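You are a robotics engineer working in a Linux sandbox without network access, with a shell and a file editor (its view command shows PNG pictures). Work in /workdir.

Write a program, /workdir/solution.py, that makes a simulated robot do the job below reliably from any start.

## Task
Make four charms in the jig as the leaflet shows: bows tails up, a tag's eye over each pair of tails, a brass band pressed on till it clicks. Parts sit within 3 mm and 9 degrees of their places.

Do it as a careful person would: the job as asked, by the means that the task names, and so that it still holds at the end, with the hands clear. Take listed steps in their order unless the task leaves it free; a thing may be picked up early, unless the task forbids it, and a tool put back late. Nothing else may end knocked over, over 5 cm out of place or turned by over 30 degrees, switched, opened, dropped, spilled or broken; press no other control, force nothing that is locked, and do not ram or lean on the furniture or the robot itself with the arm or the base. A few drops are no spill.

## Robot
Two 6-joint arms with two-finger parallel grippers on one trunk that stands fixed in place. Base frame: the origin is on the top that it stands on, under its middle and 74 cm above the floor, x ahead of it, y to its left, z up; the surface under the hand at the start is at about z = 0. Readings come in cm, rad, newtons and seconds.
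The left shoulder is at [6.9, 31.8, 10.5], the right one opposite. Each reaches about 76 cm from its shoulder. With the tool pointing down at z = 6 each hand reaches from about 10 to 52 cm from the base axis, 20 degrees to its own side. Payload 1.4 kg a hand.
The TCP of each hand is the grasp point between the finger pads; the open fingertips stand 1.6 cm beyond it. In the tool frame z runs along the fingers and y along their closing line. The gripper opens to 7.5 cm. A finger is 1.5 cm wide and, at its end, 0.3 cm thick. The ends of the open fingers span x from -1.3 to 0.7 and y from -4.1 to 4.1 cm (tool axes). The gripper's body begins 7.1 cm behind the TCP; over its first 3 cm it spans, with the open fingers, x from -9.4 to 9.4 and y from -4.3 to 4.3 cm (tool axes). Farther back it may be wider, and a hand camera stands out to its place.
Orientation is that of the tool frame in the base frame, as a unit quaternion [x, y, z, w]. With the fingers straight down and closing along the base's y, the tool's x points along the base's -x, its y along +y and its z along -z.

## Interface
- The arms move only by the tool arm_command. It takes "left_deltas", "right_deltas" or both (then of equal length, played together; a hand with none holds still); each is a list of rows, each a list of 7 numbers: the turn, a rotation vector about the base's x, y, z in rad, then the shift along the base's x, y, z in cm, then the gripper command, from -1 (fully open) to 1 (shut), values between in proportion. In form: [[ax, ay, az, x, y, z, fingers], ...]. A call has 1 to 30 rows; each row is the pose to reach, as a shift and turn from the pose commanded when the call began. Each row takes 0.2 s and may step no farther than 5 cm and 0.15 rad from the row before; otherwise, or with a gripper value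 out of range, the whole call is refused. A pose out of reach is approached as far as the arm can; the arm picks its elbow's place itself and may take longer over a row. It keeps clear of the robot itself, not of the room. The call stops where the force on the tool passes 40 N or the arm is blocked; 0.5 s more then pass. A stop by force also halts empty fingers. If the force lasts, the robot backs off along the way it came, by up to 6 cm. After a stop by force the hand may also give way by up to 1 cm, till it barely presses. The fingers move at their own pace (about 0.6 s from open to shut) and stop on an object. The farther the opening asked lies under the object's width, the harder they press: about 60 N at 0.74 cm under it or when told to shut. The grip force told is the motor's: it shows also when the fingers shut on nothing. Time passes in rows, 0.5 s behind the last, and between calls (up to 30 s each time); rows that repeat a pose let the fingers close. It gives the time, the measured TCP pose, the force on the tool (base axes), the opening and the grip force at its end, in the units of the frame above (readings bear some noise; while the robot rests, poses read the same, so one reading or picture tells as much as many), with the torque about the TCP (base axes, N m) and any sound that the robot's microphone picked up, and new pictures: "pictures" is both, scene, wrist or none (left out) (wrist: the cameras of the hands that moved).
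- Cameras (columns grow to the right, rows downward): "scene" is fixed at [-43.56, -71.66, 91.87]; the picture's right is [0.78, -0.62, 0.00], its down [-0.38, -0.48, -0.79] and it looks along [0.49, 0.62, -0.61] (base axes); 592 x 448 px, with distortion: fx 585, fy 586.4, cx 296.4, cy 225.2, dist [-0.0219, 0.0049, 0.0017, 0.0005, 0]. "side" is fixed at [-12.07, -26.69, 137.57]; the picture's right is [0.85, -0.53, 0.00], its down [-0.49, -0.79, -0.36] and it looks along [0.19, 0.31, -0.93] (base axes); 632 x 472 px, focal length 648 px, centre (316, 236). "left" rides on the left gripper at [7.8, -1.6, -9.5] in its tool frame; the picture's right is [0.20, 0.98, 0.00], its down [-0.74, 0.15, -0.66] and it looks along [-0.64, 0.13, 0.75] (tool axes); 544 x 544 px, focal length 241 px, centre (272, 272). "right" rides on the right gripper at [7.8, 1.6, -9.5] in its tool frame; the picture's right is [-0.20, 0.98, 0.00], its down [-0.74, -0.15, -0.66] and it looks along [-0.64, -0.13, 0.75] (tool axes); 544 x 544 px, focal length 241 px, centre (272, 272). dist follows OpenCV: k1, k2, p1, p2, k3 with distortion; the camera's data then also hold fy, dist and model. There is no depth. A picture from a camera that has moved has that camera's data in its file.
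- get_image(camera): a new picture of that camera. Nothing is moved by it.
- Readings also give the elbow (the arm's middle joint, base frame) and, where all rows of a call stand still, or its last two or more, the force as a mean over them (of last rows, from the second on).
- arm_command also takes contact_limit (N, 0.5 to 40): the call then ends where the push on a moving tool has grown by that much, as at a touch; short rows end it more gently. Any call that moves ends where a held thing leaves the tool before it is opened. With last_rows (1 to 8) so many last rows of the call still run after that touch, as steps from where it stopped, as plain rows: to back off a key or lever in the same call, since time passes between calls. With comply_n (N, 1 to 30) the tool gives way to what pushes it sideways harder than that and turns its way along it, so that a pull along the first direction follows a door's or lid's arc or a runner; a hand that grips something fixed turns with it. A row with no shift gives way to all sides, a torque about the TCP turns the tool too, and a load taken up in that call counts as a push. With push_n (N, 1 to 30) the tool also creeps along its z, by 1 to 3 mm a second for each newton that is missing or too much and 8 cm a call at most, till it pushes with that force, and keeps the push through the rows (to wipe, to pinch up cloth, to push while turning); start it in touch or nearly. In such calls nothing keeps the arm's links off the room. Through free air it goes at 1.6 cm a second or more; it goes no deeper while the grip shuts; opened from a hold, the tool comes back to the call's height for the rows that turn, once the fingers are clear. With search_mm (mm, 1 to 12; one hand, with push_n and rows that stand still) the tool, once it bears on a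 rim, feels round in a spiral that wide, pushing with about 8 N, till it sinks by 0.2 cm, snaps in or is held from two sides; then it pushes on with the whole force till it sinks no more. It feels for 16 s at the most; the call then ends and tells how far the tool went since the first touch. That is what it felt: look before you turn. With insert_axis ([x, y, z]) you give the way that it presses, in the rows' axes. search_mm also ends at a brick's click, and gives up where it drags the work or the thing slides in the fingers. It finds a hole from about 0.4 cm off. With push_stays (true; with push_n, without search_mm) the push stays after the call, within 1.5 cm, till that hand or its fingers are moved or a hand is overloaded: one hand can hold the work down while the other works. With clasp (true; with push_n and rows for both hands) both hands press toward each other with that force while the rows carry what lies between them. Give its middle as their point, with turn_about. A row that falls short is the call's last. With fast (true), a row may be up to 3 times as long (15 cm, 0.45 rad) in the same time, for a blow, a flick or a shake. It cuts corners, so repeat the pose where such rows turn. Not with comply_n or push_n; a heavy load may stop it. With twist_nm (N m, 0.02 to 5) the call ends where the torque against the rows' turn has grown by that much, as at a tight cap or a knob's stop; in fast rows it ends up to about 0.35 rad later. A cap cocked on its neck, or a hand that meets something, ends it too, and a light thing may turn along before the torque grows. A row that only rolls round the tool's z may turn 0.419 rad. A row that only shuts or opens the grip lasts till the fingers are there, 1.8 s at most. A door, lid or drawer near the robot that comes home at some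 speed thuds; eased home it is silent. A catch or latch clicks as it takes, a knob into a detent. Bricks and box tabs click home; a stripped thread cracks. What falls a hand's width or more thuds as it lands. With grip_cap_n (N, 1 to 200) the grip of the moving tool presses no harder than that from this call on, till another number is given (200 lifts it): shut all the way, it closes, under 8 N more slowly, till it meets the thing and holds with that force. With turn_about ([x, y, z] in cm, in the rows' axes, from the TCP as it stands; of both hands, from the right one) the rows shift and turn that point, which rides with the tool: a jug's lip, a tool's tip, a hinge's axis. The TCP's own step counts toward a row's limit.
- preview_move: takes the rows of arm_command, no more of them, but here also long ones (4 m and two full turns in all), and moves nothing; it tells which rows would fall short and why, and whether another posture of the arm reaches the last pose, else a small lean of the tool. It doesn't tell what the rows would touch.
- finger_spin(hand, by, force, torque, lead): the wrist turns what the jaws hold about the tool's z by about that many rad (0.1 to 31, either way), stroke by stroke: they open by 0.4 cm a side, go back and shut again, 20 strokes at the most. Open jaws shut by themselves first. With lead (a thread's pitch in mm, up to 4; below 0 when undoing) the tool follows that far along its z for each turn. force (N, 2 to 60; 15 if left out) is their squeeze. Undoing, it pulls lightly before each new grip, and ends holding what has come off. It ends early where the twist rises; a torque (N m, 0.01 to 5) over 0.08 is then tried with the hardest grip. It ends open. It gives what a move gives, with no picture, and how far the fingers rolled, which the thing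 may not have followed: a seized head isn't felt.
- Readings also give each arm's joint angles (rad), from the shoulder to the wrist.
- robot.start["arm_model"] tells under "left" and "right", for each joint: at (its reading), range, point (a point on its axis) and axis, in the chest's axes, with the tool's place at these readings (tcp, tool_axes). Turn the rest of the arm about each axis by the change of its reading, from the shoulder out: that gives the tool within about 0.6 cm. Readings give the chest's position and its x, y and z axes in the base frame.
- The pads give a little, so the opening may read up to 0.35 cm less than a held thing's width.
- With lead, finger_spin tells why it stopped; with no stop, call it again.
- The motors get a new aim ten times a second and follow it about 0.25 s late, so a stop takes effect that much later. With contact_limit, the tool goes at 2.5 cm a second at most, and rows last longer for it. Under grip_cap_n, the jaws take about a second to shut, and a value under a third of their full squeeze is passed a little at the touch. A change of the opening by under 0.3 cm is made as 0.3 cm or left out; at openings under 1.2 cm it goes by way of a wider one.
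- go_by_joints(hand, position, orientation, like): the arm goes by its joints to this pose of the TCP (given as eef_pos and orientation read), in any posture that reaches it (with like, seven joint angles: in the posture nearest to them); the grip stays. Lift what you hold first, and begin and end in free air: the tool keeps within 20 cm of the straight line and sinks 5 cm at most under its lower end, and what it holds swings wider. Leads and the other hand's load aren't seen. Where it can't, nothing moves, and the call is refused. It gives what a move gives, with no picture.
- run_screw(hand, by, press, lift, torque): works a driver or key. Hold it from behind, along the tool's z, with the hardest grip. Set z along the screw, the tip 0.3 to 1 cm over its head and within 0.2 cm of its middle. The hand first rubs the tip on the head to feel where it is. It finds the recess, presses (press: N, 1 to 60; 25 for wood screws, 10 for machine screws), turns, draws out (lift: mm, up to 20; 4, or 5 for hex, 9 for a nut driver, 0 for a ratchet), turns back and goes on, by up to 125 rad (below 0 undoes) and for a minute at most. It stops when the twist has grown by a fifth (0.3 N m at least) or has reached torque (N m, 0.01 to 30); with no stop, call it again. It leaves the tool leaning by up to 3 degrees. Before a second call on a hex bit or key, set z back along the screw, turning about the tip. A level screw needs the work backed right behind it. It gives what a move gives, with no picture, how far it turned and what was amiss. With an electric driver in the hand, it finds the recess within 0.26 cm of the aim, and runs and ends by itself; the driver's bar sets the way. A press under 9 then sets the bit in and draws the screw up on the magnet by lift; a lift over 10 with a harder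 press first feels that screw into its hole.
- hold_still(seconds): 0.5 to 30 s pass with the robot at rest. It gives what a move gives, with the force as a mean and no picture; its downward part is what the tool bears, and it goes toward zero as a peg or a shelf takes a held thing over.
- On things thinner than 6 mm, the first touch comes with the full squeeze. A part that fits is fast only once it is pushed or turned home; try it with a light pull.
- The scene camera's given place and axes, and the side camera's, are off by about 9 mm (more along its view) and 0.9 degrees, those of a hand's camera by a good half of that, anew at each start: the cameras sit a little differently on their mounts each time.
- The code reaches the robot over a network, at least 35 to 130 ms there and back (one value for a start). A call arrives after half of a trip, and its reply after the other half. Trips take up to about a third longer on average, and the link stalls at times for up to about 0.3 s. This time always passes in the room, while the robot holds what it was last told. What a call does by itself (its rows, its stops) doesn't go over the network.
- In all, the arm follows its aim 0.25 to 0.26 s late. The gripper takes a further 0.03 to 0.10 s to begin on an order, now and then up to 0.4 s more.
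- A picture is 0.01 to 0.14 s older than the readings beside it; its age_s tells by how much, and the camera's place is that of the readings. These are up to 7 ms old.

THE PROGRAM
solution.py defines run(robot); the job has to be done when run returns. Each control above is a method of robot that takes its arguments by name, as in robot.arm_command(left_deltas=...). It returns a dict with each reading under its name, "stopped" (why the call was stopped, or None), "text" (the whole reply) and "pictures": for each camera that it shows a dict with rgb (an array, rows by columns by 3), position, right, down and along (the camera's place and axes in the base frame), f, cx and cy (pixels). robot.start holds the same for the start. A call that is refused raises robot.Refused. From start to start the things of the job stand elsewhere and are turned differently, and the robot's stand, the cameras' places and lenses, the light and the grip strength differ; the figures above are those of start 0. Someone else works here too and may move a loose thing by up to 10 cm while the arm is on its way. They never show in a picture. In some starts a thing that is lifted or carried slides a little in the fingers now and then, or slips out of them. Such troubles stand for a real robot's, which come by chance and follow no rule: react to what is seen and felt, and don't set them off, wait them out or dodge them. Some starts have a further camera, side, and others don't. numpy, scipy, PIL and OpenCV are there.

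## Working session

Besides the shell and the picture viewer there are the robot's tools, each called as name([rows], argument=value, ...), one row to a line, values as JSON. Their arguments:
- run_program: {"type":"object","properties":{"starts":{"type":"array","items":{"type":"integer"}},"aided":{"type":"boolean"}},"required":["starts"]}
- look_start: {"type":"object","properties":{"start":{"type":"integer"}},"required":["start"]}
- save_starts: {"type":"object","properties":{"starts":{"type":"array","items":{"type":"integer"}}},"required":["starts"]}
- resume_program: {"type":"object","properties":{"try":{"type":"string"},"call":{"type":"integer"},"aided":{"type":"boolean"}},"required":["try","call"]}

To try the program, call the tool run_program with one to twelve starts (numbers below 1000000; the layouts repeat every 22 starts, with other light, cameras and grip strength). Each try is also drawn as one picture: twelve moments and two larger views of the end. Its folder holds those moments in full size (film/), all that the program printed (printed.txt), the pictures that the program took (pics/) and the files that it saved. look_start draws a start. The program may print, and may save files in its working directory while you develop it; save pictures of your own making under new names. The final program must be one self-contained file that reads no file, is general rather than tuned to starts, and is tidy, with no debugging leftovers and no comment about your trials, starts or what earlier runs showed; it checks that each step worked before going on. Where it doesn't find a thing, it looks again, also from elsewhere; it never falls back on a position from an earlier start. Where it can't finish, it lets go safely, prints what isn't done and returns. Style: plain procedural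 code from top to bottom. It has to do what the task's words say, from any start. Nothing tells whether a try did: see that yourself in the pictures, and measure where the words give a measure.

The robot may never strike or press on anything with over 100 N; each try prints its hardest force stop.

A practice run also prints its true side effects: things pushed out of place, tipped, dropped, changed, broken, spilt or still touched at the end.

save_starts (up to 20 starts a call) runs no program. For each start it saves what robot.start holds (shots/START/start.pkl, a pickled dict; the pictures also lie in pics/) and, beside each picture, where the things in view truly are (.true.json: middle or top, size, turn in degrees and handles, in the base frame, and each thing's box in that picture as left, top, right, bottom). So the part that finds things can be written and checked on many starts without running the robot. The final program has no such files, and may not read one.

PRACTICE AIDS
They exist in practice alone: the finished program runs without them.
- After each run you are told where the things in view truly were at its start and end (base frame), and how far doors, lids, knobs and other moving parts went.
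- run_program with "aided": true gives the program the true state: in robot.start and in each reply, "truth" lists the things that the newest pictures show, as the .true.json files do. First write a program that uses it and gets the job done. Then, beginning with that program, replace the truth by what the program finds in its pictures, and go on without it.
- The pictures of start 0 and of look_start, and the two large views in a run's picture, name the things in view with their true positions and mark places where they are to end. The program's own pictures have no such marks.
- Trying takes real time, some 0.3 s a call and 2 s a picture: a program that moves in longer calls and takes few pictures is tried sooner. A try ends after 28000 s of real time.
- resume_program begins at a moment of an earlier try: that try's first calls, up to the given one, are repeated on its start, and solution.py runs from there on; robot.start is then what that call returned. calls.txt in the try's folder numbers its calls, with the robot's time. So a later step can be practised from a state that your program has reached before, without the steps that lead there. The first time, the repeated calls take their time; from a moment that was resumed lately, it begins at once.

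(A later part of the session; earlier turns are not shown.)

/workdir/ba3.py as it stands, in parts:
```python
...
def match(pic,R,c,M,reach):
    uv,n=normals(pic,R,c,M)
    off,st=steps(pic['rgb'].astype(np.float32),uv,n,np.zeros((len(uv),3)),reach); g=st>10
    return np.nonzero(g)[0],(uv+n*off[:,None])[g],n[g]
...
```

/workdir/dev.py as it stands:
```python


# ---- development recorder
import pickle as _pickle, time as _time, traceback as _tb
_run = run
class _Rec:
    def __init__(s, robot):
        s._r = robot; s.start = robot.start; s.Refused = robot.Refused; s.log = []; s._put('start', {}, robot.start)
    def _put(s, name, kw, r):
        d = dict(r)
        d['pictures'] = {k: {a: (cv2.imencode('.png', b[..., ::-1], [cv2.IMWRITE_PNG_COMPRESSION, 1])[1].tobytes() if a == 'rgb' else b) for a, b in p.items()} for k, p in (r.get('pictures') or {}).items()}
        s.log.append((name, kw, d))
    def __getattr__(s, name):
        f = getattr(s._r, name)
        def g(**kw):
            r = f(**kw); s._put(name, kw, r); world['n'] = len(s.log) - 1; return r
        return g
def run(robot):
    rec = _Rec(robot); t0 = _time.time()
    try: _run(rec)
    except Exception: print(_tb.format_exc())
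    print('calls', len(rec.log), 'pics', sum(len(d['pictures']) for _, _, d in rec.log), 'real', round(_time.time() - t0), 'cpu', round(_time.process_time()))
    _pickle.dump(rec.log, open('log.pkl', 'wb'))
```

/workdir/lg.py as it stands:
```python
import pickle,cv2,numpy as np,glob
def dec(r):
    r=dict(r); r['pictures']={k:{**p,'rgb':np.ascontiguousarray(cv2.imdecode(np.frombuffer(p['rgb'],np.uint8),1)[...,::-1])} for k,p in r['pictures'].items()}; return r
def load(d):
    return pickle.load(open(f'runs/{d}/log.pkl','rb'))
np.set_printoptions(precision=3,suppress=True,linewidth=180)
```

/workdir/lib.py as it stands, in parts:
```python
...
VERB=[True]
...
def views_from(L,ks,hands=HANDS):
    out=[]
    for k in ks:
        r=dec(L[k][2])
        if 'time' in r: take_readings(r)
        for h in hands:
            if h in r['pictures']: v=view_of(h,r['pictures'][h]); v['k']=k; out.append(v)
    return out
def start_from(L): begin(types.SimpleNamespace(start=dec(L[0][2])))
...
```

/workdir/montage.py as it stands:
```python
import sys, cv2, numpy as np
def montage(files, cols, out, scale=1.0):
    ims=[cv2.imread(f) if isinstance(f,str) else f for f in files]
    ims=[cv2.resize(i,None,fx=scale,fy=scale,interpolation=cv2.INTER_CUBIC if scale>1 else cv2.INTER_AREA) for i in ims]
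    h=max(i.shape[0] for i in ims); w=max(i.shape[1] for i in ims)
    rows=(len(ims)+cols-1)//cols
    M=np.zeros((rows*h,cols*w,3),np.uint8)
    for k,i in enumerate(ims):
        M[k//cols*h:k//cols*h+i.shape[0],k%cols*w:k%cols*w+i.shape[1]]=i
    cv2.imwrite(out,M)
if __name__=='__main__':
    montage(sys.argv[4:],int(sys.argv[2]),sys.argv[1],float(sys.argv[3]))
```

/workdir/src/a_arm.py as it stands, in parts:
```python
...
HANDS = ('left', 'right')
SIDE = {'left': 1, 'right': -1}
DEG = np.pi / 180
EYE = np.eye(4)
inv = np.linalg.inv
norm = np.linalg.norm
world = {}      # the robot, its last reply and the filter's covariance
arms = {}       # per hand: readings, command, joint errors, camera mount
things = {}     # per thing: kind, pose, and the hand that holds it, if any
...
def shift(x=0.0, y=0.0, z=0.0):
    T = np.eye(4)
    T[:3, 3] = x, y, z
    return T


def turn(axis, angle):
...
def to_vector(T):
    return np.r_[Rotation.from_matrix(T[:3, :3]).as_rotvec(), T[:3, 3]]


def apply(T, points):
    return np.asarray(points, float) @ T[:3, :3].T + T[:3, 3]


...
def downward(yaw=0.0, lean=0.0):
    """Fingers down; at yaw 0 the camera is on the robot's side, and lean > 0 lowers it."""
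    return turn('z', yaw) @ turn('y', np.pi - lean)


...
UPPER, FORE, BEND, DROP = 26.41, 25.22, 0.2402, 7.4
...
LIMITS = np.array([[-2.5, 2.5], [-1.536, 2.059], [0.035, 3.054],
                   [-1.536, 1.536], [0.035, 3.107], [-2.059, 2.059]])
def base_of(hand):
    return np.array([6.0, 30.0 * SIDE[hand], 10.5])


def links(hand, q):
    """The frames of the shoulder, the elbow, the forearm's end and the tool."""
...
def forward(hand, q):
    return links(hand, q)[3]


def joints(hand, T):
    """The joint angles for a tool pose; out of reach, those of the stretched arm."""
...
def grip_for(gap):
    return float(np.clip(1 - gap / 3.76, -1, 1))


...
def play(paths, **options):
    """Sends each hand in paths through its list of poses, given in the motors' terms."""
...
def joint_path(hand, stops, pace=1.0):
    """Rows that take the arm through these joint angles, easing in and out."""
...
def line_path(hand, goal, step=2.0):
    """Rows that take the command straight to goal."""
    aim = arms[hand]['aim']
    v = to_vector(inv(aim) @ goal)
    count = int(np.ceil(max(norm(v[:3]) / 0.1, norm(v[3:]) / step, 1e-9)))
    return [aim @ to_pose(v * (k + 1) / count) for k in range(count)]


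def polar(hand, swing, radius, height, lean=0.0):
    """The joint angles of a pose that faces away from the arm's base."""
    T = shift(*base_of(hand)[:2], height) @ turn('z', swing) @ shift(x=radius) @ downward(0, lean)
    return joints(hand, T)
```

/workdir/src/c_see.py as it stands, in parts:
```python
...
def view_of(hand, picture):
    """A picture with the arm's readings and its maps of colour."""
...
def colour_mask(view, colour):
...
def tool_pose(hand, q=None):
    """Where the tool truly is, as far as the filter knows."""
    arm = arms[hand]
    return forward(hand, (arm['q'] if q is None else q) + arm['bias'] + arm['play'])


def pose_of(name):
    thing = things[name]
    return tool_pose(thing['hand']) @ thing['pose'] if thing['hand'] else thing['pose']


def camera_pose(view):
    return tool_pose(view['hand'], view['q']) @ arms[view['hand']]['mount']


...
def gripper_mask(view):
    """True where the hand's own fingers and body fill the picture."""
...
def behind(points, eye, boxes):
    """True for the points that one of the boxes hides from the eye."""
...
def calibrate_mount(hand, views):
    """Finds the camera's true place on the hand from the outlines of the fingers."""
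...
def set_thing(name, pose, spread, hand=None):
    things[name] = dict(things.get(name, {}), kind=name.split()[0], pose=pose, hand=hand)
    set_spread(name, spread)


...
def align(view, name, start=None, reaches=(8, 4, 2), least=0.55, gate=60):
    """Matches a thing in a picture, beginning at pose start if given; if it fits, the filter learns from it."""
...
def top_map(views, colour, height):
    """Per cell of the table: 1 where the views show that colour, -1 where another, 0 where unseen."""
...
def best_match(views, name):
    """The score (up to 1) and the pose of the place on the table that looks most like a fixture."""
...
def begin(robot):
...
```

```bash
cd /workdir && cat > src/d_plan.py <<'E'


# ---------------------------------------------------------------- keeping clear

# Balls (x, y, z, radius) that fill a finger, y counted from its pad, and the rest of the hand.
FINGER_BALLS = np.array([(x, r, z, r) for z, r, xs in (
    (1.4, 0.16, (-0.5, -0.15, 0.15, 0.45)), (1.0, 0.2, (-0.8, -0.4, 0, 0.42)), (0.5, 0.24, (-1.2, -0.65, -0.1, 0.4)),
    (-0.2, 0.32, (-1.7, -1, -0.3, 0.35)), (-1.3, 0.45, (-2.5, -1.2, 0.2)), (-3, 0.9, (-3.6, -1.8, 0)),
    (-5.2, 1.4, (-5.2, -2.8, -0.5))) for x in xs])
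BODY_BALLS = np.array([(x, y, -9.3, 2.8) for x in (-7, -4.4, -1.5) for y in (-2.6, 2.6)]
                      + [(-4.4, 0, -13, 4.2), (-4.4, 0, -16.6, 4.2)])
STAND = np.array([box(-6, 5.5, -5.5, 5.5, 0, 10), box(-30, 3, -3, 3, 0, 70)], float)
BASE_PLATE = np.array([box(-4.5, 4.5, -10.5, 10.5, 0, 0.3)], float)


def balls(hand, q, gap):
    """Balls (x, y, z, radius) that fill the hand, and those that fill the arm."""
    shoulder, elbow, end, tool = links(hand, q)
    fingers = [(FINGER_BALLS + [0, gap / 2, 0, 0]) * [1, side, 1, 1] for side in (-1, 1)]
    camera = [(7.8, -1.6 * SIDE[hand], -10.3, 2.7), (3.5, -SIDE[hand], -12, 1.6)]
    on_hand = np.vstack([*fingers, BODY_BALLS, camera])
    on_hand[:, :3] = apply(tool, on_hand[:, :3])
    on_arm = [(*base_of(hand)[:2], 4.5, 4.3)] + [(*apply(shoulder, (0, 0, z)), 4.2) for z in (0, 6, 12, 18)]
    on_arm += [(*elbow[:3, 3], 5.5)] + [(*apply(elbow @ turn('y', BEND), (-6, 0, z)), 4) for z in (2, 9, 16)]
    on_arm += [(*end[:3, 3], 4.5), (*apply(end @ turn('y', q[3] + BEND), (-7, 0, DROP)), 4.2)]
    return on_hand, np.array(on_arm)


def gap_to_boxes(spheres, pose, boxes):
    centres = apply(inv(pose), spheres[:, :3])[:, None]
    outside = np.maximum(boxes[:, 0] - centres, centres - boxes[:, 1])
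    distance = norm(np.maximum(outside, 0), axis=2) + np.minimum(outside.max(2), 0)
    return distance.min(1) - spheres[:, 3]


def gap_between(a, b):
    return (norm(a[:, None, :3] - b[:, :3], axis=2) - a[:, 3:] - b[:, 3]).min()


def other(hand):
    return HANDS[hand == 'left']


def clearance(hand, q, gap, ignore=(), with_other=False):
    """The least room, in cm, round the arm at these joint angles; below 0 if it can't be there."""
    spare = min((q - LIMITS[:, 0]).min(), (LIMITS[:, 1] - q).min(), q[2] - BEND - 0.25) - 0.05
    if spare < 0:
        return spare - 1
    on_hand, on_arm = balls(hand, q, gap)
    moving = np.vstack([on_hand, on_arm[3:]])
    room = [(moving[:, 2] - moving[:, 3]).min(), gap_to_boxes(moving, EYE, STAND).min() - 0.5,
            gap_between(on_hand, on_arm[:5]) - 0.5,
            world['left edge'] + 2.5 - (moving[:, 1] + moving[:, 3]).max()]
    room += [gap_to_boxes(on_hand, shift(*base_of(h)[:2]), BASE_PLATE).min() for h in HANDS]
    for name, thing in things.items():
        if name == 'leaflet':
            room.append(gap_to_boxes(moving, thing['pose'], SHAPES[name][0]).min() - 0.7)
        elif not thing['hand'] and name not in ignore and norm(thing['pose'][:3, 3] - on_hand[0, :3]) < 30:
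            room.append(gap_to_boxes(on_hand, thing['pose'], SHAPES[thing['kind']][0]).min())
    if with_other:
        room.append(gap_between(moving, np.vstack(balls(other(hand), arms[other(hand)]['q'], 7.5)[::-1])) - 2)
    else:
        room.append(gap_between(moving, np.array([(*base_of(other(hand)), 7.0)])))
    return min(room)


def route(hand, goal):
    """Joint angles to pass through on the way to goal, or None."""
    arm = arms[hand]
    start = joints(hand, tool_pose(hand))
    gap = max(arm['gap'], (1 - arm['grip']) * 3.76)
    need = min(1.0, clearance(hand, start, gap, (), True) - 0.3, clearance(hand, goal, gap, (), True) - 0.3)
    lowest = min(forward(hand, start)[2, 3], forward(hand, goal)[2, 3], 10) - 0.7

    def free(a, b):
        return all(forward(hand, q)[2, 3] > lowest and clearance(hand, q, gap, (), True) > need
                   for q in np.linspace(a, b, int(abs(a - b).max() / 0.07) + 3)[1:])

    vias = [polar(hand, swing * DEG, radius, height, lean * DEG) for swing in range(-100, 101, 20)
            for radius, height, lean in ((16, 15, 0), (24, 16, 10), (32, 16, 20))]
    vias.sort(key=lambda q: norm(q - start) + norm(q - goal))
    drawn_in = [[polar(hand, q[0], radius, 15) for q in (start, goal)] for radius in (24, 16)]
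    for stops in [[]] + [[q] for q in vias[:12]] + drawn_in:
        if all(free(a, b) for a, b in zip([start, *stops], [*stops, goal])):
            return [*stops, goal]
    return None


def travel(hand, goal, **options):
    """Takes the tool through free air to a pose; False if there is no way or it is stopped."""
    arm = arms[hand]
    stops = route(hand, joints(hand, goal))
    trace('travel', hand, goal[:3, 3], stops and len(stops))
    if stops is None:
        return False
    pace = 0.8 if any(thing['hand'] == hand for thing in things.values()) else 1.0
    return not play({hand: joint_path(hand, [q - arm['bias'] for q in stops], pace)}, **options)['stopped']


def park(hand):
    """Draws the arm in and turns it as far from the other one as the room allows."""
    for swing in (70, 50, 30, 15, 0):
        q = polar(hand, swing * DEG * SIDE[hand], 17, 15)
        if clearance(hand, q, 7.5) > 1.5:
            return norm(q - arms[hand]['q']) < 0.2 or travel(hand, forward(hand, q))
    return False


# ---------------------------------------------------------------- grasps

WIDTH = {'bow': 0.42, 'tag': 1.8, 'band': 1.2}          # between the pads
TIP_HEIGHT = {'bow': 2.2, 'tag': -0.3, 'band': 0.22}    # of the fingertips over the part's underside
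PAD_HEIGHT = {'bow': 2.9, 'tag': 0.15, 'band': 0.6}     # of the middle of the hold
HEIGHT = {'bow': 4.0, 'tag': 0.3, 'band': 1.0}


def seat_of(kind, station):
    """Where a part belongs, in the jig's frame."""
    x, z = {'bow': (POCKET_X, PLATE), 'tag': (POCKET_X - EYE_X, SEAT), 'band': (POCKET_X, SEAT + 0.3)}[kind]
    return shift(x, STATIONS[station], z)


def hold(kind, yaw, lean):
    """The tool's pose in the part's frame."""
    rise = PAD_HEIGHT[kind] - TIP_HEIGHT[kind] - 0.6 * abs(np.sin(lean))
    return shift(z=PAD_HEIGHT[kind]) @ downward(yaw, lean) @ shift(z=rise / np.cos(lean) - TIP)


def above(T):
    """The pose from which the tool goes down to T."""
    rise = max(4.0, 10.5 - T[2, 3])
    return shift(*(-0.6 * rise * T[:2, 2]), rise) @ T


def strain(hand, T, gap, ignore):
    """How awkward it is to work at a pose; infinite if the arm can't."""
    q = joints(hand, T)
    room = clearance(hand, q, gap, ignore)
    if room < 0.03 or clearance(hand, joints(hand, above(T)), gap, ignore) < 0.8:
        return np.inf
    spare = np.r_[q - LIMITS[:, 0], LIMITS[:, 1] - q]
    return 0.1 / (room + 0.03) + np.maximum(0.35 - spare, 0).sum() * 4 + max(1.1 - q[2], 0) * 3 + 0.1 * abs(q[5])


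def plan_transfer(name, station, hands=HANDS):
    """The best (cost, hand, hold, turn of the part in its seat) for taking a part to its seat."""
    kind = things[name]['kind']
    seat = pose_of('jig') @ seat_of(kind, station)
    yaws = (0, 180) if kind == 'tag' else range(0, 360, 15)
    turns = {'bow': (0, 180), 'tag': (0,), 'band': range(0, 360, 15)}[kind]
    neighbours = [f'{k} {station}' for k in ('bow', 'tag')] + [name]
    best = (np.inf, None, None, None)
    for lean in np.array([0, 10, -10, 20, -20, 30, -30, 40]) * DEG:
        for hand in hands:
            if 3 * abs(lean) > best[0]:
                return best
            at_seat = {yaw: strain(hand, seat @ hold(kind, yaw * DEG, lean), WIDTH[kind] + 0.7, neighbours)
                       + 0.6 * (1 - np.cos(yaw * DEG)) for yaw in yaws}
            for yaw in yaws if np.isfinite(min(at_seat.values())) else ():
                G = hold(kind, yaw * DEG, lean)
                spin = min(turns, key=lambda t: at_seat[(yaw + t) % 360])
                cost = 3 * abs(lean) + at_seat[(yaw + spin) % 360]
                if cost < best[0]:
                    cost += strain(hand, pose_of(name) @ G, WIDTH[kind] + 1.0, [name])
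                    best = min(best, (cost, hand, G, spin * DEG), key=lambda option: option[0])
    return best
E
cat > src/e_find.py <<'E'


# ---------------------------------------------------------------- finding things

FIXTURES = ('jig', 'holder', 'rest')


def floor_at(point, reach=0.0):
    """The height of the table, or of a fixture, at or near this point."""
    top = 0.0
    for name in FIXTURES:
        if name in things:
            boxes = SHAPES[name][0]
            xy = apply(inv(pose_of(name)), point)[:2]
            near = norm(np.maximum(np.maximum(boxes[:, 0, :2] - xy, xy - boxes[:, 1, :2]), 0), axis=1) <= reach
            top = max([top, *boxes[near, 1, 2]])
    return top


def on_ray(view, uv, height):
    camera = camera_pose(view)
    ray = camera[:3, :3] @ [*((uv - view['centre']) / view['f']), 1]
    return camera[:3, 3] + ray * (height - camera[2, 3]) / min(ray[2], -1e-3)


def in_work_area(point, eye):
    leaflet = inv(pose_of('leaflet'))
    hidden = behind(apply(leaflet, [point]), apply(leaflet, eye), SHAPES['leaflet'][0])[0]
    inside = gap_to_boxes(np.array([[*point, 0]]), pose_of('leaflet'), SHAPES['leaflet'][0])[0] < 0.3
    return world['right edge'] < point[1] < world['left edge'] and -8 < point[0] < 62 and not hidden and not inside


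def spot_bands(view):
    """The places (of their undersides) and the distances of the bands that a picture shows."""
    mask = cv2.morphologyEx((colour_mask(view, 'brass') & ~gripper_mask(view)).astype(np.uint8),
                            cv2.MORPH_CLOSE, np.ones((5, 5)))
    _, _, stats, _ = cv2.connectedComponentsWithStats(mask)
    eye = camera_pose(view)[:3, 3]
    spots = []
    for left, top, width, height, area in stats[1:]:
        uv = np.array([left + (width - 1) / 2, top + (height - 1) / 2])
        for level in (0, PLATE, 1.6):
            point = on_ray(view, uv, level + 0.85)
            if floor_at(point, 0.4) < level + 0.15:
                break
        distance = norm(point - eye)
        size = np.sqrt(area) * apply(inv(camera_pose(view)), point)[2] / view['f']
        if 0.55 < size < 1.7 and distance < 60 and in_work_area(point, eye):
            spots.append((np.r_[point[:2], level], distance))
    return spots


def find_edges_of_table(views):
    green = top_map(views, 'green', 0.0)[(GRID[:, 0, 0] > 0) & (GRID[:, 0, 0] < 65)]
    across = GRID[0, (green > 0.3).sum(0) * CELL > 4, 1]
    world['left edge'], world['right edge'] = across.max(), across.min()


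def look_round(swings):
    """Takes pictures with each arm turned by these angles toward its own side."""
    views = []
    for swing in swings:
        for radius, height, lean in ((20, 16, 0), (25, 20, 16 * DEG)):
            for hand in HANDS:
                q = polar(hand, swing * DEG * SIDE[hand], radius, height, lean)
                if clearance(hand, q, 7.5, (), True) > 1.5 and travel(hand, forward(hand, q), pictures='wrist'):
                    views.append(view_of(hand, world['reply']['pictures'][hand]))
    return views


def first_survey():
    """Draws both arms in and looks ahead and inward, where the arms have room at any stand."""
    play({hand: joint_path(hand, [polar(hand, arms[hand]['q'][0], 20, 16)]) for hand in HANDS})
    near, far = (20, 16, 0), (25, 20, 16 * DEG)
    views = []
    for left, right in (((0, far), (0, far)), ((0, near), (35, far)), ((0, near), (65, near)), ((-35, far), (0, near)),
                        ((-65, near), (0, near))):
        goals = {hand: polar(hand, swing * DEG, *ring) for hand, (swing, ring) in zip(HANDS, (left, right))}
        moves = {hand: joint_path(hand, [q]) for hand, q in goals.items() if norm(q - arms[hand]['q']) > 0.1}
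        reply = play(moves, pictures='wrist')
        views += [view_of(hand, reply['pictures'][hand]) for hand in moves]
    return views


def find_jig(views):
    matches = sorted([(*best_match([view], 'jig'), view) for view in views], key=lambda match: -match[0])
    seen_by = set()
    for score, pose, view in matches:
        if not seen_by:
            set_thing('jig', pose, ON_TABLE)
        if score > 0.4 and align(view, 'jig', best_match([view], 'jig')[1], (16, 8, 4, 2), 0.7):
            seen_by.add(view['hand'])
    if not seen_by:
        del things['jig']
    return seen_by


def find_fixture(views, name):
    score, pose = best_match(views, name)
    trace('fixture', name, score, pose[:2, 3])
    if score > 0.62:
        set_thing(name, pose, (0.001, 0.001, 0.06, 1, 1, 0.01))
        if sum(align(view, name, None, (10, 5, 2), 0.7) for view in views):
            return True
        del things[name]
    return False


def find_bands(views):
    groups = []
    for point, distance in sorted([spot for view in views for spot in spot_bands(view)], key=lambda spot: spot[1]):
        for group in groups:
            if norm(group[0][:2] - point[:2]) < 0.8 + distance / 40:
                group.append(point)
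                break
        else:
            groups.append([point])
    trace('bands', [(g[0].round(1), len(g)) for g in groups])
    for k, group in enumerate(groups):
        set_thing(f'band found{k}', shift(*group[0]), (0.001, 0.001, 0.001, 0.6, 0.6, 0.01))


def survey():
    views = first_survey()
    for hand in HANDS:
        share = calibrate_mount(hand, [view for view in views if view['hand'] == hand])
        trace('mount', hand, share)
    if not find_jig(views) or not find_fixture(views, 'leaflet'):
        return False
    find_edges_of_table(views)
    park('left')
    views += look_round([45])
    find_edges_of_table(views)
    trace('edges', world['left edge'], world['right edge'])
    find_fixture(views, 'holder'), find_fixture(views, 'rest')
    for k, (x, y) in enumerate(SLOTS):
        set_thing(f'bow slot{k}', pose_of('holder') @ shift(x, y, 0.8), (0.02, 0.02, 0.03, 0.3, 0.3, 0.01))
    for k, (x, y) in enumerate(BERTHS):
        set_thing(f'tag berth{k}', pose_of('rest') @ shift(x, y, 1.8), (0.002, 0.002, 0.05, 0.3, 0.3, 0.01))
    find_bands(views)
    return True
E
cat > x2.py <<'E'


def trace(*a):
    print(world.get('n'), *a)
np.set_printoptions(precision=3, suppress=True, linewidth=200)


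def observe(hand, names):
    view = view_of(hand, world['reply']['pictures'][hand])
    for name in FIXTURES:
        if norm(pose_of(name)[:2, 3] - tool_pose(hand)[:2, 3]) < 30:
            align(view, name)
    return view, [align(view, name, None, (6, 3, 2)) for name in names]


def nudge(hand, goal, **options):
    arm = arms[hand]
    q = joints(hand, arm['aim']) + joints(hand, goal) - joints(hand, tool_pose(hand))
    return play({hand: line_path(hand, forward(hand, q), options.pop('step', 2.0))}, **options)


def servo(hand, goal_of, names, tolerance, tries=5):
    for _ in range(tries):
        nudge(hand, goal_of(), pictures='wrist')
        observe(hand, names)
        miss = goal_of()[:3, 3] - tool_pose(hand)[:3, 3]
        trace('miss', miss, to_vector(inv(tool_pose(hand)) @ goal_of())[:3], arms[hand]['force'])
        if norm(miss[:2]) < tolerance and abs(miss[2]) < 0.15:
            return True
    return False


def status(hand, tag):
    r = world['reply']
    trace(tag, 'tool', tool_pose(hand)[:3, 3], 'aim-read', (arms[hand]['aim'] - arms[hand]['read'])[:3, 3], 'F', arms[hand]['force'], 'gap', arms[hand]['gap'], r[hand + '_finger_force'], r['stopped'],
          [l for l in r['text'].split('\n') if not l.startswith(('left_', 'right_', 'chest', 'time', 'pictures', 'left j', 'right j'))])


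def transfer(kind, station):
    options = [(plan_transfer(n, station), n) for n in things if things[n]['kind'] == kind and not n.split()[1].isdigit()]
    (cost, hand, G, spin), name = min(options, key=lambda o: o[0][0])
    trace('PLAN', name, cost, hand, G[:3, 2], spin)
    arm = arms[hand]
    park(other(hand))
    arm['grip'] = grip_for(WIDTH[kind] + 1.6)
    travel(hand, above(pose_of(name) @ G), pictures='wrist')
    view, _ = observe(hand, [])
    if kind == 'band':
        p = min(spot_bands(view), key=lambda s: norm(s[0] - pose_of(name)[:3, 3]))[0]
        set_thing(name, shift(*p), (0.001, 0.001, 0.001, 0.3, 0.3, 0.01))
    align(view, name)
    servo(hand, lambda: shift(z=1.5) @ pose_of(name) @ G, [name], 0.15)
    servo(hand, lambda: pose_of(name) @ G, [name], 0.08, 3)
    before = inv(tool_pose(hand)) @ pose_of(name)
    arm['grip'] = 1.0
    play({hand: [arm['aim']]}, pictures='wrist'); status(hand, 'closed')
    observe(hand, [])
    set_thing(name, inv(tool_pose(hand)) @ pose_of(name), (0.02, 0.02, 0.03, 0.08, 0.08, 0.03), hand)
    observe(hand, [name])
    trace('in hand', to_vector(G @ things[name]['pose']))
    nudge(hand, shift(z=2) @ tool_pose(hand), step=0.7, pictures='wrist'); observe(hand, [name]); status(hand, 'lifted')
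    nudge(hand, above(tool_pose(hand)))
    below = f'bow {station}'
    def seat(z=0):
        S = pose_of('jig') @ seat_of(kind, station)
        if kind != 'bow':
            S[:2, 3] += pose_of(below)[:2, 3] - (pose_of('jig') @ seat_of('bow', station))[:2, 3]
        return shift(z=z) @ S @ turn('z', spin) @ inv(things[name]['pose'])
    names = [name] + ([] if kind == 'bow' else [below])
    travel(hand, above(seat()), pictures='wrist'); observe(hand, names)
    trace('in hand', to_vector(G @ things[name]['pose']))
    clear = {'bow': 0.9, 'tag': 2.2, 'band': 1.9}[kind]
    servo(hand, lambda: seat(clear + 1.0), names, 0.15, 2)
    servo(hand, lambda: seat(clear + 0.25), names, 0.06)
    for z in {'bow': (0.5, 0), 'tag': (1.6, 0.8, 0), 'band': (1.4, 0.8, 0.4, 0.0)}[kind]:
        nudge(hand, seat(z), step=0.4, pictures='wrist'); observe(hand, [name]); status(hand, 'down %.1f' % z)
        trace('left', seat()[:3, 3] - tool_pose(hand)[:3, 3], 'in hand', to_vector(G @ things[name]['pose']))
    if kind == 'band':
        for k in range(8):
            play({hand: line_path(hand, shift(z=-0.4) @ arm['aim'], 0.2)}, pictures='wrist'); observe(hand, []); status(hand, 'press')
            trace('left', seat()[:3, 3] - tool_pose(hand)[:3, 3])
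            if 'click' in world['reply']['text'] or world['reply']['stopped']: break
        play({hand: line_path(hand, arm['read'], 0.4)}); status(hand, 'eased')
    arm['grip'] = grip_for(WIDTH[kind] + 0.9)
    play({hand: [arm['aim']]}, pictures='wrist'); status(hand, 'opened')
    del things[name]
    name = f'{kind} {station}'
    set_thing(name, pose_of('jig') @ seat_of(kind, station) @ turn('z', spin), (0.02, 0.02, 0.03, 0.2, 0.2, 0.01))
    observe(hand, [name])
    nudge(hand, shift(z=2.5) @ tool_pose(hand), step=1.0, pictures='wrist'); observe(hand, [name])
    nudge(hand, above(tool_pose(hand)), pictures='wrist'); observe(hand, [name])
    trace('RESULT', name, to_vector(inv(pose_of('jig') @ seat_of(kind, station)) @ pose_of(name)))


def run(robot):
    begin(robot)
    survey()
    for kind in ('bow', 'tag', 'band'):
        transfer(kind, 0)
    play({'left': [arms['left']['aim']]}, pictures='both')
E
cat > t2.py <<'E'
from lib import *
import sys,time
VERB[0]=False
for s in eval(sys.argv[1]):
    t0=time.time(); L=load(f'007_start{s}'); start_from(L)
    V=views_from(L,range(2,10))
    sh=[calibrate_mount(h,[v for v in V if v['hand']==h]) for h in HANDS]
    W=[v for v in V if (v['hand']=='left')==(v['k']<6)]
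    find_jig(W); find_fixture(V,'leaflet'); find_edges_of_table(W); e=(world['left edge'],world['right edge']); find_edges_of_table(V); find_fixture(V,'holder'); find_fixture(V,'rest')
    print(s,e,world['left edge'],world['right edge'])
    VERB[0]=True; find_bands(V); VERB[0]=False
    tr={(t['name'],tuple(t['centre'])) for k in range(11) for t in L[k][2].get('truth',[])}
    print('   ',[c for n,c in tr if n=='brass crimp band'])
    for k, (x, y) in enumerate(SLOTS): set_thing(f'bow slot{k}', pose_of('holder') @ shift(x, y, 0.8), (0.02, 0.02, 0.03, 0.3, 0.3, 0.01))
    for k, (x, y) in enumerate(BERTHS): set_thing(f'tag berth{k}', pose_of('rest') @ shift(x, y, 1.8), (0.002, 0.002, 0.05, 0.3, 0.3, 0.01))
    if len(sys.argv)>2:
      for kind in ('bow','tag','band'):
        t0=time.time()
        for st in range(4):
            o=[plan_transfer(n,st) for n in things if things[n]['kind']==kind]
            print('   ',kind,st,[('%.1f %s %d'%(c,h[0],np.degrees(np.arcsin(-G[2,0]))) if h else '-') for c,h,G,sp in o])
        print(time.time()-t0)
E
python3 t2.py "range(12)" 2>&1 | sed 's/array//g; s/np.float64//g' | cut -c1-330
```

```text
0 ((75.0), (-49.5)) 77.5 -48.0
bands [(([25.5, -7.5,  0.8]), 5), (([33.4, -8.2,  0. ]), 6), (([38.7, 14.1,  0. ]), 4), (([36.6,  3.7,  0. ]), 8), (([37.9, 12.1,  0. ]), 1)]
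    [(33.8, -7.3, 0.5), (26.2, -7.4, 1.3), (37.3, 3.7, 0.5), (39.4, 14.2, 0.5)]
1 ((69.0), (-49.5)) 78.0 -48.0
bands [(([14.5, 27.2,  0. ]), 1), (([32.6, 16.1,  0. ]), 4), (([34.1, 11.1,  0. ]), 4), (([ 38.5, -10. ,   0. ]), 5), (([33.,  9.,  0.]), 1), (([37.7, -8.1,  0. ]), 1)]
    [(39.2, -9.4, 0.5), (34.7, 10.6, 0.5), (33.3, 15.7, 0.5), (15.2, 27.0, 0.5)]
2 ((68.5), (-38.5)) 87.5 -38.5
bands [(([16. , 21.3,  0.8]), 3), (([26.7, 22.3,  0. ]), 3), (([27.7, 38.2,  0. ]), 3), (([29.9, 24.5,  0. ]), 3)]
    [(30.0, 24.7, 0.5), (27.6, 38.3, 0.5), (26.8, 22.4, 0.5), (15.9, 21.1, 1.3)]
3 ((47.5), (-73.0)) 46.5 -77.0
bands [(([ 16.1, -12.3,   0. ]), 3), (([ 32.2, -22.1,   0. ]), 6), (([ 33.6, -42.9,   0. ]), 5), (([ 33.4, -53.2,   0. ]), 5)]
    [(32.4, -22.6, 0.5), (16.1, -12.9, 0.5), (33.7, -43.6, 0.5), (33.5, -54.0, 0.5)]
4 ((48.0), (-72.5)) 47.5 -77.0
bands [(([23.6, 21.3,  0.8]), 1), (([ 27.9, -32.9,   0. ]), 2), (([27.5, 22. ,  0.8]), 1), (([ 31.3, -24.8,   0. ]), 7), (([ 31.1, -20.8,   0. ]), 7), (([30.9, 22.5,  0.8]), 2), (([ 36. , -22.3,   0. ]), 7), (([ 58.7, -50.2,   0. ]), 1)]
    [(28.6, -33.3, 0.5), (31.6, -21.0, 0.5), (36.7, -22.6, 0.5), (31.8, -25.1, 0.5)]
5 ((67.0), (-58.0)) 68.0 -58.5
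bands [(([ 36.4, -25.1,   0. ]), 4), (([34.1, 10.4,  0. ]), 6), (([33. , -5.6,  0. ]), 8), (([ 50.7, -24.8,   0. ]), 5)]
    [(34.3, 10.1, 0.5), (51.5, -23.9, 0.5), (33.1, -5.0, 0.5), (36.9, -24.6, 0.5)]
6 ((50.0), (-69.5)) 48.5 -80.0
bands [(([ 33.4, -19.7,   0. ]), 6), (([ 33.4, -16.5,   0. ]), 5), (([ 39.5, -44.2,   0. ]), 4), (([ 18.1, -65.3,   0. ]), 4)]
    [(33.2, -16.5, 0.5), (33.2, -19.7, 0.5), (17.8, -64.0, 0.5), (39.2, -43.9, 0.5)]
7 ((57.5), (-68.0)) 57.5 -68.5
bands [(([ 25.9, -23.6,   0. ]), 5), (([ 31.9, -17.7,   0. ]), 5), (([ 9.2, -1. ,  0. ]), 4), (([ 39.7, -50.1,   0. ]), 5)]
    [(27.1, -22.9, 0.5), (32.6, -16.9, 0.5), (9.0, -0.6, 0.5), (41.4, -49.4, 0.5)]
8 ((77.0), (-50.5)) 78.5 -48.0
bands [(([ 35.3, -19. ,   0. ]), 5), (([34.8, 23.9,  0. ]), 4), (([32.6, -3.1,  0. ]), 8), (([35.2,  6.2,  0. ]), 5), (([35.1,  4.2,  0. ]), 2)]
    [(35.7, 5.5, 0.5), (36.0, -18.5, 0.5), (33.2, -2.2, 0.5), (35.3, 23.6, 0.5)]
9 ((69.5), (-48.5)) 77.0 -47.5
bands [(([11.7, 16. ,  0. ]), 2), (([  4.5, -14. ,   0. ]), 3), (([29.4, 16.4,  0. ]), 5), (([ 36. , -23.2,   0. ]), 5)]
    [(36.5, -23.0, 0.5), (11.8, 16.1, 0.5), (5.1, -14.2, 0.5), (29.4, 16.6, 0.5)]
10 ((67.5), (-38.0)) 86.5 -38.0
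bands [(([ 18.6, -20.6,   0. ]), 3), (([ 26.1, -18.8,   0. ]), 5), (([22.2,  7.4,  0. ]), 5), (([28.4,  4.1,  0. ]), 6)]
    [(26.5, -18.7, 0.5), (18.8, -20.6, 0.5), (22.2, 7.7, 0.5), (28.6, 4.3, 0.5)]
11 ((47.5), (-74.5)) 47.0 -78.0
bands [(([ 28.7, -24.7,   0.8]), 5), (([ 32.8, -26.5,   0. ]), 5), (([13.6, -9.9,  0. ]), 2), (([ 35.9, -31.9,   0. ]), 6), (([ 27.2, -23. ,   1.6]), 1)]
    [(36.2, -31.3, 0.5), (28.9, -24.7, 1.3), (14.2, -9.8, 0.5), (33.3, -26.5, 0.5)]
```

```bash
cd /workdir && ls && ls src runs && wc -l src/*.py x2.py dev.py lib.py && cat src/a_arm.py
```

```text
ba1.py
ba3.py
dev.py
ef.py
exp_head.py
exp_plan.py
geo.py
kin2.py
km.py
lay.py
lg.py
lib.py
montage.py
old
pics
runs
shots
solution.py
src
start0
t1.py
t2.py
v
x1.py
x2.py
runs:
003_start9
004_start9
005_start18
006_start2
006_start6
007_start0
007_start1
007_start10
007_start11
007_start2
007_start3
007_start4
007_start5
007_start6
007_start7
007_start8
007_start9

src:
a_arm.py
b_shapes.py
c_see.py
d_plan.py
e_find.py
  163 src/a_arm.py
  129 src/b_shapes.py
  314 src/c_see.py
  166 src/d_plan.py
  141 src/e_find.py
  100 x2.py
   23 dev.py
   29 lib.py
 1065 total
"""Makes four bow charms in the jig: bow, tag, brass band, in the leaflet's order.

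Lengths are in cm and angles in rad; a pose is a 4 x 4 matrix. The hand cameras
match the edges of known shapes, and one Kalman filter turns these matches into
the places of the things and the errors of the arms' joints.
"""
import cv2
import numpy as np
from scipy.spatial.transform import Rotation

HANDS = ('left', 'right')
SIDE = {'left': 1, 'right': -1}
DEG = np.pi / 180
EYE = np.eye(4)
inv = np.linalg.inv
norm = np.linalg.norm

world = {}      # the robot, its last reply and the filter's covariance
arms = {}       # per hand: readings, command, joint errors, camera mount
things = {}     # per thing: kind, pose, and the hand that holds it, if any


# ---------------------------------------------------------------- poses

def shift(x=0.0, y=0.0, z=0.0):
    T = np.eye(4)
    T[:3, 3] = x, y, z
    return T


def turn(axis, angle):
    i, j = {'x': (1, 2), 'y': (2, 0), 'z': (0, 1)}[axis]
    T = np.eye(4)
    T[i, i] = T[j, j] = np.cos(angle)
    T[j, i] = np.sin(angle)
    T[i, j] = -T[j, i]
    return T


def to_pose(v):
    """The pose with rotation vector v[:3] and position v[3:]."""
    T = shift(*v[3:])
    T[:3, :3] = cv2.Rodrigues(np.array(v[:3], float))[0]
    return T


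def to_vector(T):
    return np.r_[Rotation.from_matrix(T[:3, :3]).as_rotvec(), T[:3, 3]]


def apply(T, points):
    return np.asarray(points, float) @ T[:3, :3].T + T[:3, 3]


def yaw_of(T):
    return np.arctan2(-T[0, 1], T[1, 1])


def downward(yaw=0.0, lean=0.0):
    """Fingers down; at yaw 0 the camera is on the robot's side, and lean > 0 lowers it."""
    return turn('z', yaw) @ turn('y', np.pi - lean)


# ---------------------------------------------------------------- arms

UPPER, FORE, BEND, DROP = 26.41, 25.22, 0.2402, 7.4
WRIST = np.array([-4.4, 0, -16.63])
LIMITS = np.array([[-2.5, 2.5], [-1.536, 2.059], [0.035, 3.054],
                   [-1.536, 1.536], [0.035, 3.107], [-2.059, 2.059]])


def base_of(hand):
    return np.array([6.0, 30.0 * SIDE[hand], 10.5])


def links(hand, q):
    """The frames of the shoulder, the elbow, the forearm's end and the tool."""
    shoulder = shift(*base_of(hand)) @ turn('z', q[0]) @ shift(x=2)
    elbow = shoulder @ turn('y', q[1]) @ shift(z=UPPER)
    end = elbow @ turn('y', q[2] - BEND) @ shift(z=FORE)
    wrist = end @ turn('y', q[3] + BEND) @ shift(z=DROP)
    tool = wrist @ turn('x', q[4] - np.pi / 2) @ turn('z', q[5]) @ shift(*-WRIST)
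    return shoulder, elbow, end, tool


def forward(hand, q):
    return links(hand, q)[3]


def joints(hand, T):
    """The joint angles for a tool pose; out of reach, those of the stretched arm."""
    w = apply(T, WRIST) - base_of(hand)
    swing = np.arctan2(w[1], w[0])
    M = turn('z', -swing) @ T
    pitch = np.arctan2(M[0, 2], M[2, 2]) % (2 * np.pi)
    r = np.hypot(w[0], w[1]) - 2 - DROP * np.sin(pitch)
    z = w[2] - DROP * np.cos(pitch)
    fold = np.arccos(np.clip((r * r + z * z - UPPER ** 2 - FORE ** 2) / (2 * UPPER * FORE), -1, 1))
    lift = np.arctan2(r, z) - np.arctan2(FORE * np.sin(fold), UPPER + FORE * np.cos(fold))
    return np.array([swing, lift, fold + BEND, pitch - lift - fold - BEND,
                     np.arccos(np.clip(M[1, 2], -1, 1)), np.arctan2(M[1, 0], M[1, 1])])


def grip_for(gap):
    return float(np.clip(1 - gap / 3.76, -1, 1))


def take_readings(reply):
    world['reply'] = reply
    for hand in HANDS:
        read = shift(*reply[hand + '_eef_pos'])
        read[:3, :3] = Rotation.from_quat(reply[hand + '_orientation']).as_matrix()
        arms[hand].update(read=read, q=joints(hand, read), gap=reply[hand + '_finger_gap'],
                          force=np.array(reply[hand + '_contact_force']))


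def play(paths, **options):
    """Sends each hand in paths through its list of poses, given in the motors' terms."""
    count = max(len(path) for path in paths.values())
    for first in range(0, count, 30):
        last = min(first + 30, count)
        rows = {}
        for hand, path in paths.items():
            arm = arms[hand]
            part = [path[min(k, len(path) - 1)] for k in range(first, last)]
            rows[hand + '_deltas'] = [[*map(float, to_vector(T @ inv(arm['aim']))[:3]),
                                       *map(float, (T - arm['aim'])[:3, 3]), arm['grip']] for T in part]
            arm['aim'] = part[-1]
        wanted = {k: v for k, v in options.items() if k != 'pictures' or last == count}
        reply = world['robot'].arm_command(**rows, **wanted)
        take_readings(reply)
        if reply['stopped']:
            for hand in paths:
                arms[hand]['aim'] = arms[hand]['read']
            break
    return reply


def joint_path(hand, stops, pace=1.0):
    """Rows that take the arm through these joint angles, easing in and out."""
    q = [joints(hand, arms[hand]['aim']), *stops]
    q = np.vstack([np.linspace(a, b, 25) for a, b in zip(q, q[1:])])
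    poses = [forward(hand, row) for row in q]
    steps = [to_vector(inv(a) @ b) for a, b in zip(poses, poses[1:])]
    way = np.cumsum([0] + [max(norm(s[:3]) / 0.145, norm(s[3:]) / 4.8, 1e-9) / pace for s in steps])
    count = int(np.ceil(way[-1])) + 1
    speed = np.minimum(1, np.minimum(np.arange(count) + 0.5, np.arange(count)[::-1] + 0.5))
    marks = np.cumsum(speed) / speed.sum() * way[-1]
    return [forward(hand, [np.interp(m, way, column) for column in q.T]) for m in marks]


def line_path(hand, goal, step=2.0):
    """Rows that take the command straight to goal."""
    aim = arms[hand]['aim']
    v = to_vector(inv(aim) @ goal)
    count = int(np.ceil(max(norm(v[:3]) / 0.1, norm(v[3:]) / step, 1e-9)))
    return [aim @ to_pose(v * (k + 1) / count) for k in range(count)]


def polar(hand, swing, radius, height, lean=0.0):
    """The joint angles of a pose that faces away from the arm's base."""
    T = shift(*base_of(hand)[:2], height) @ turn('z', swing) @ shift(x=radius) @ downward(0, lean)
    return joints(hand, T)
```

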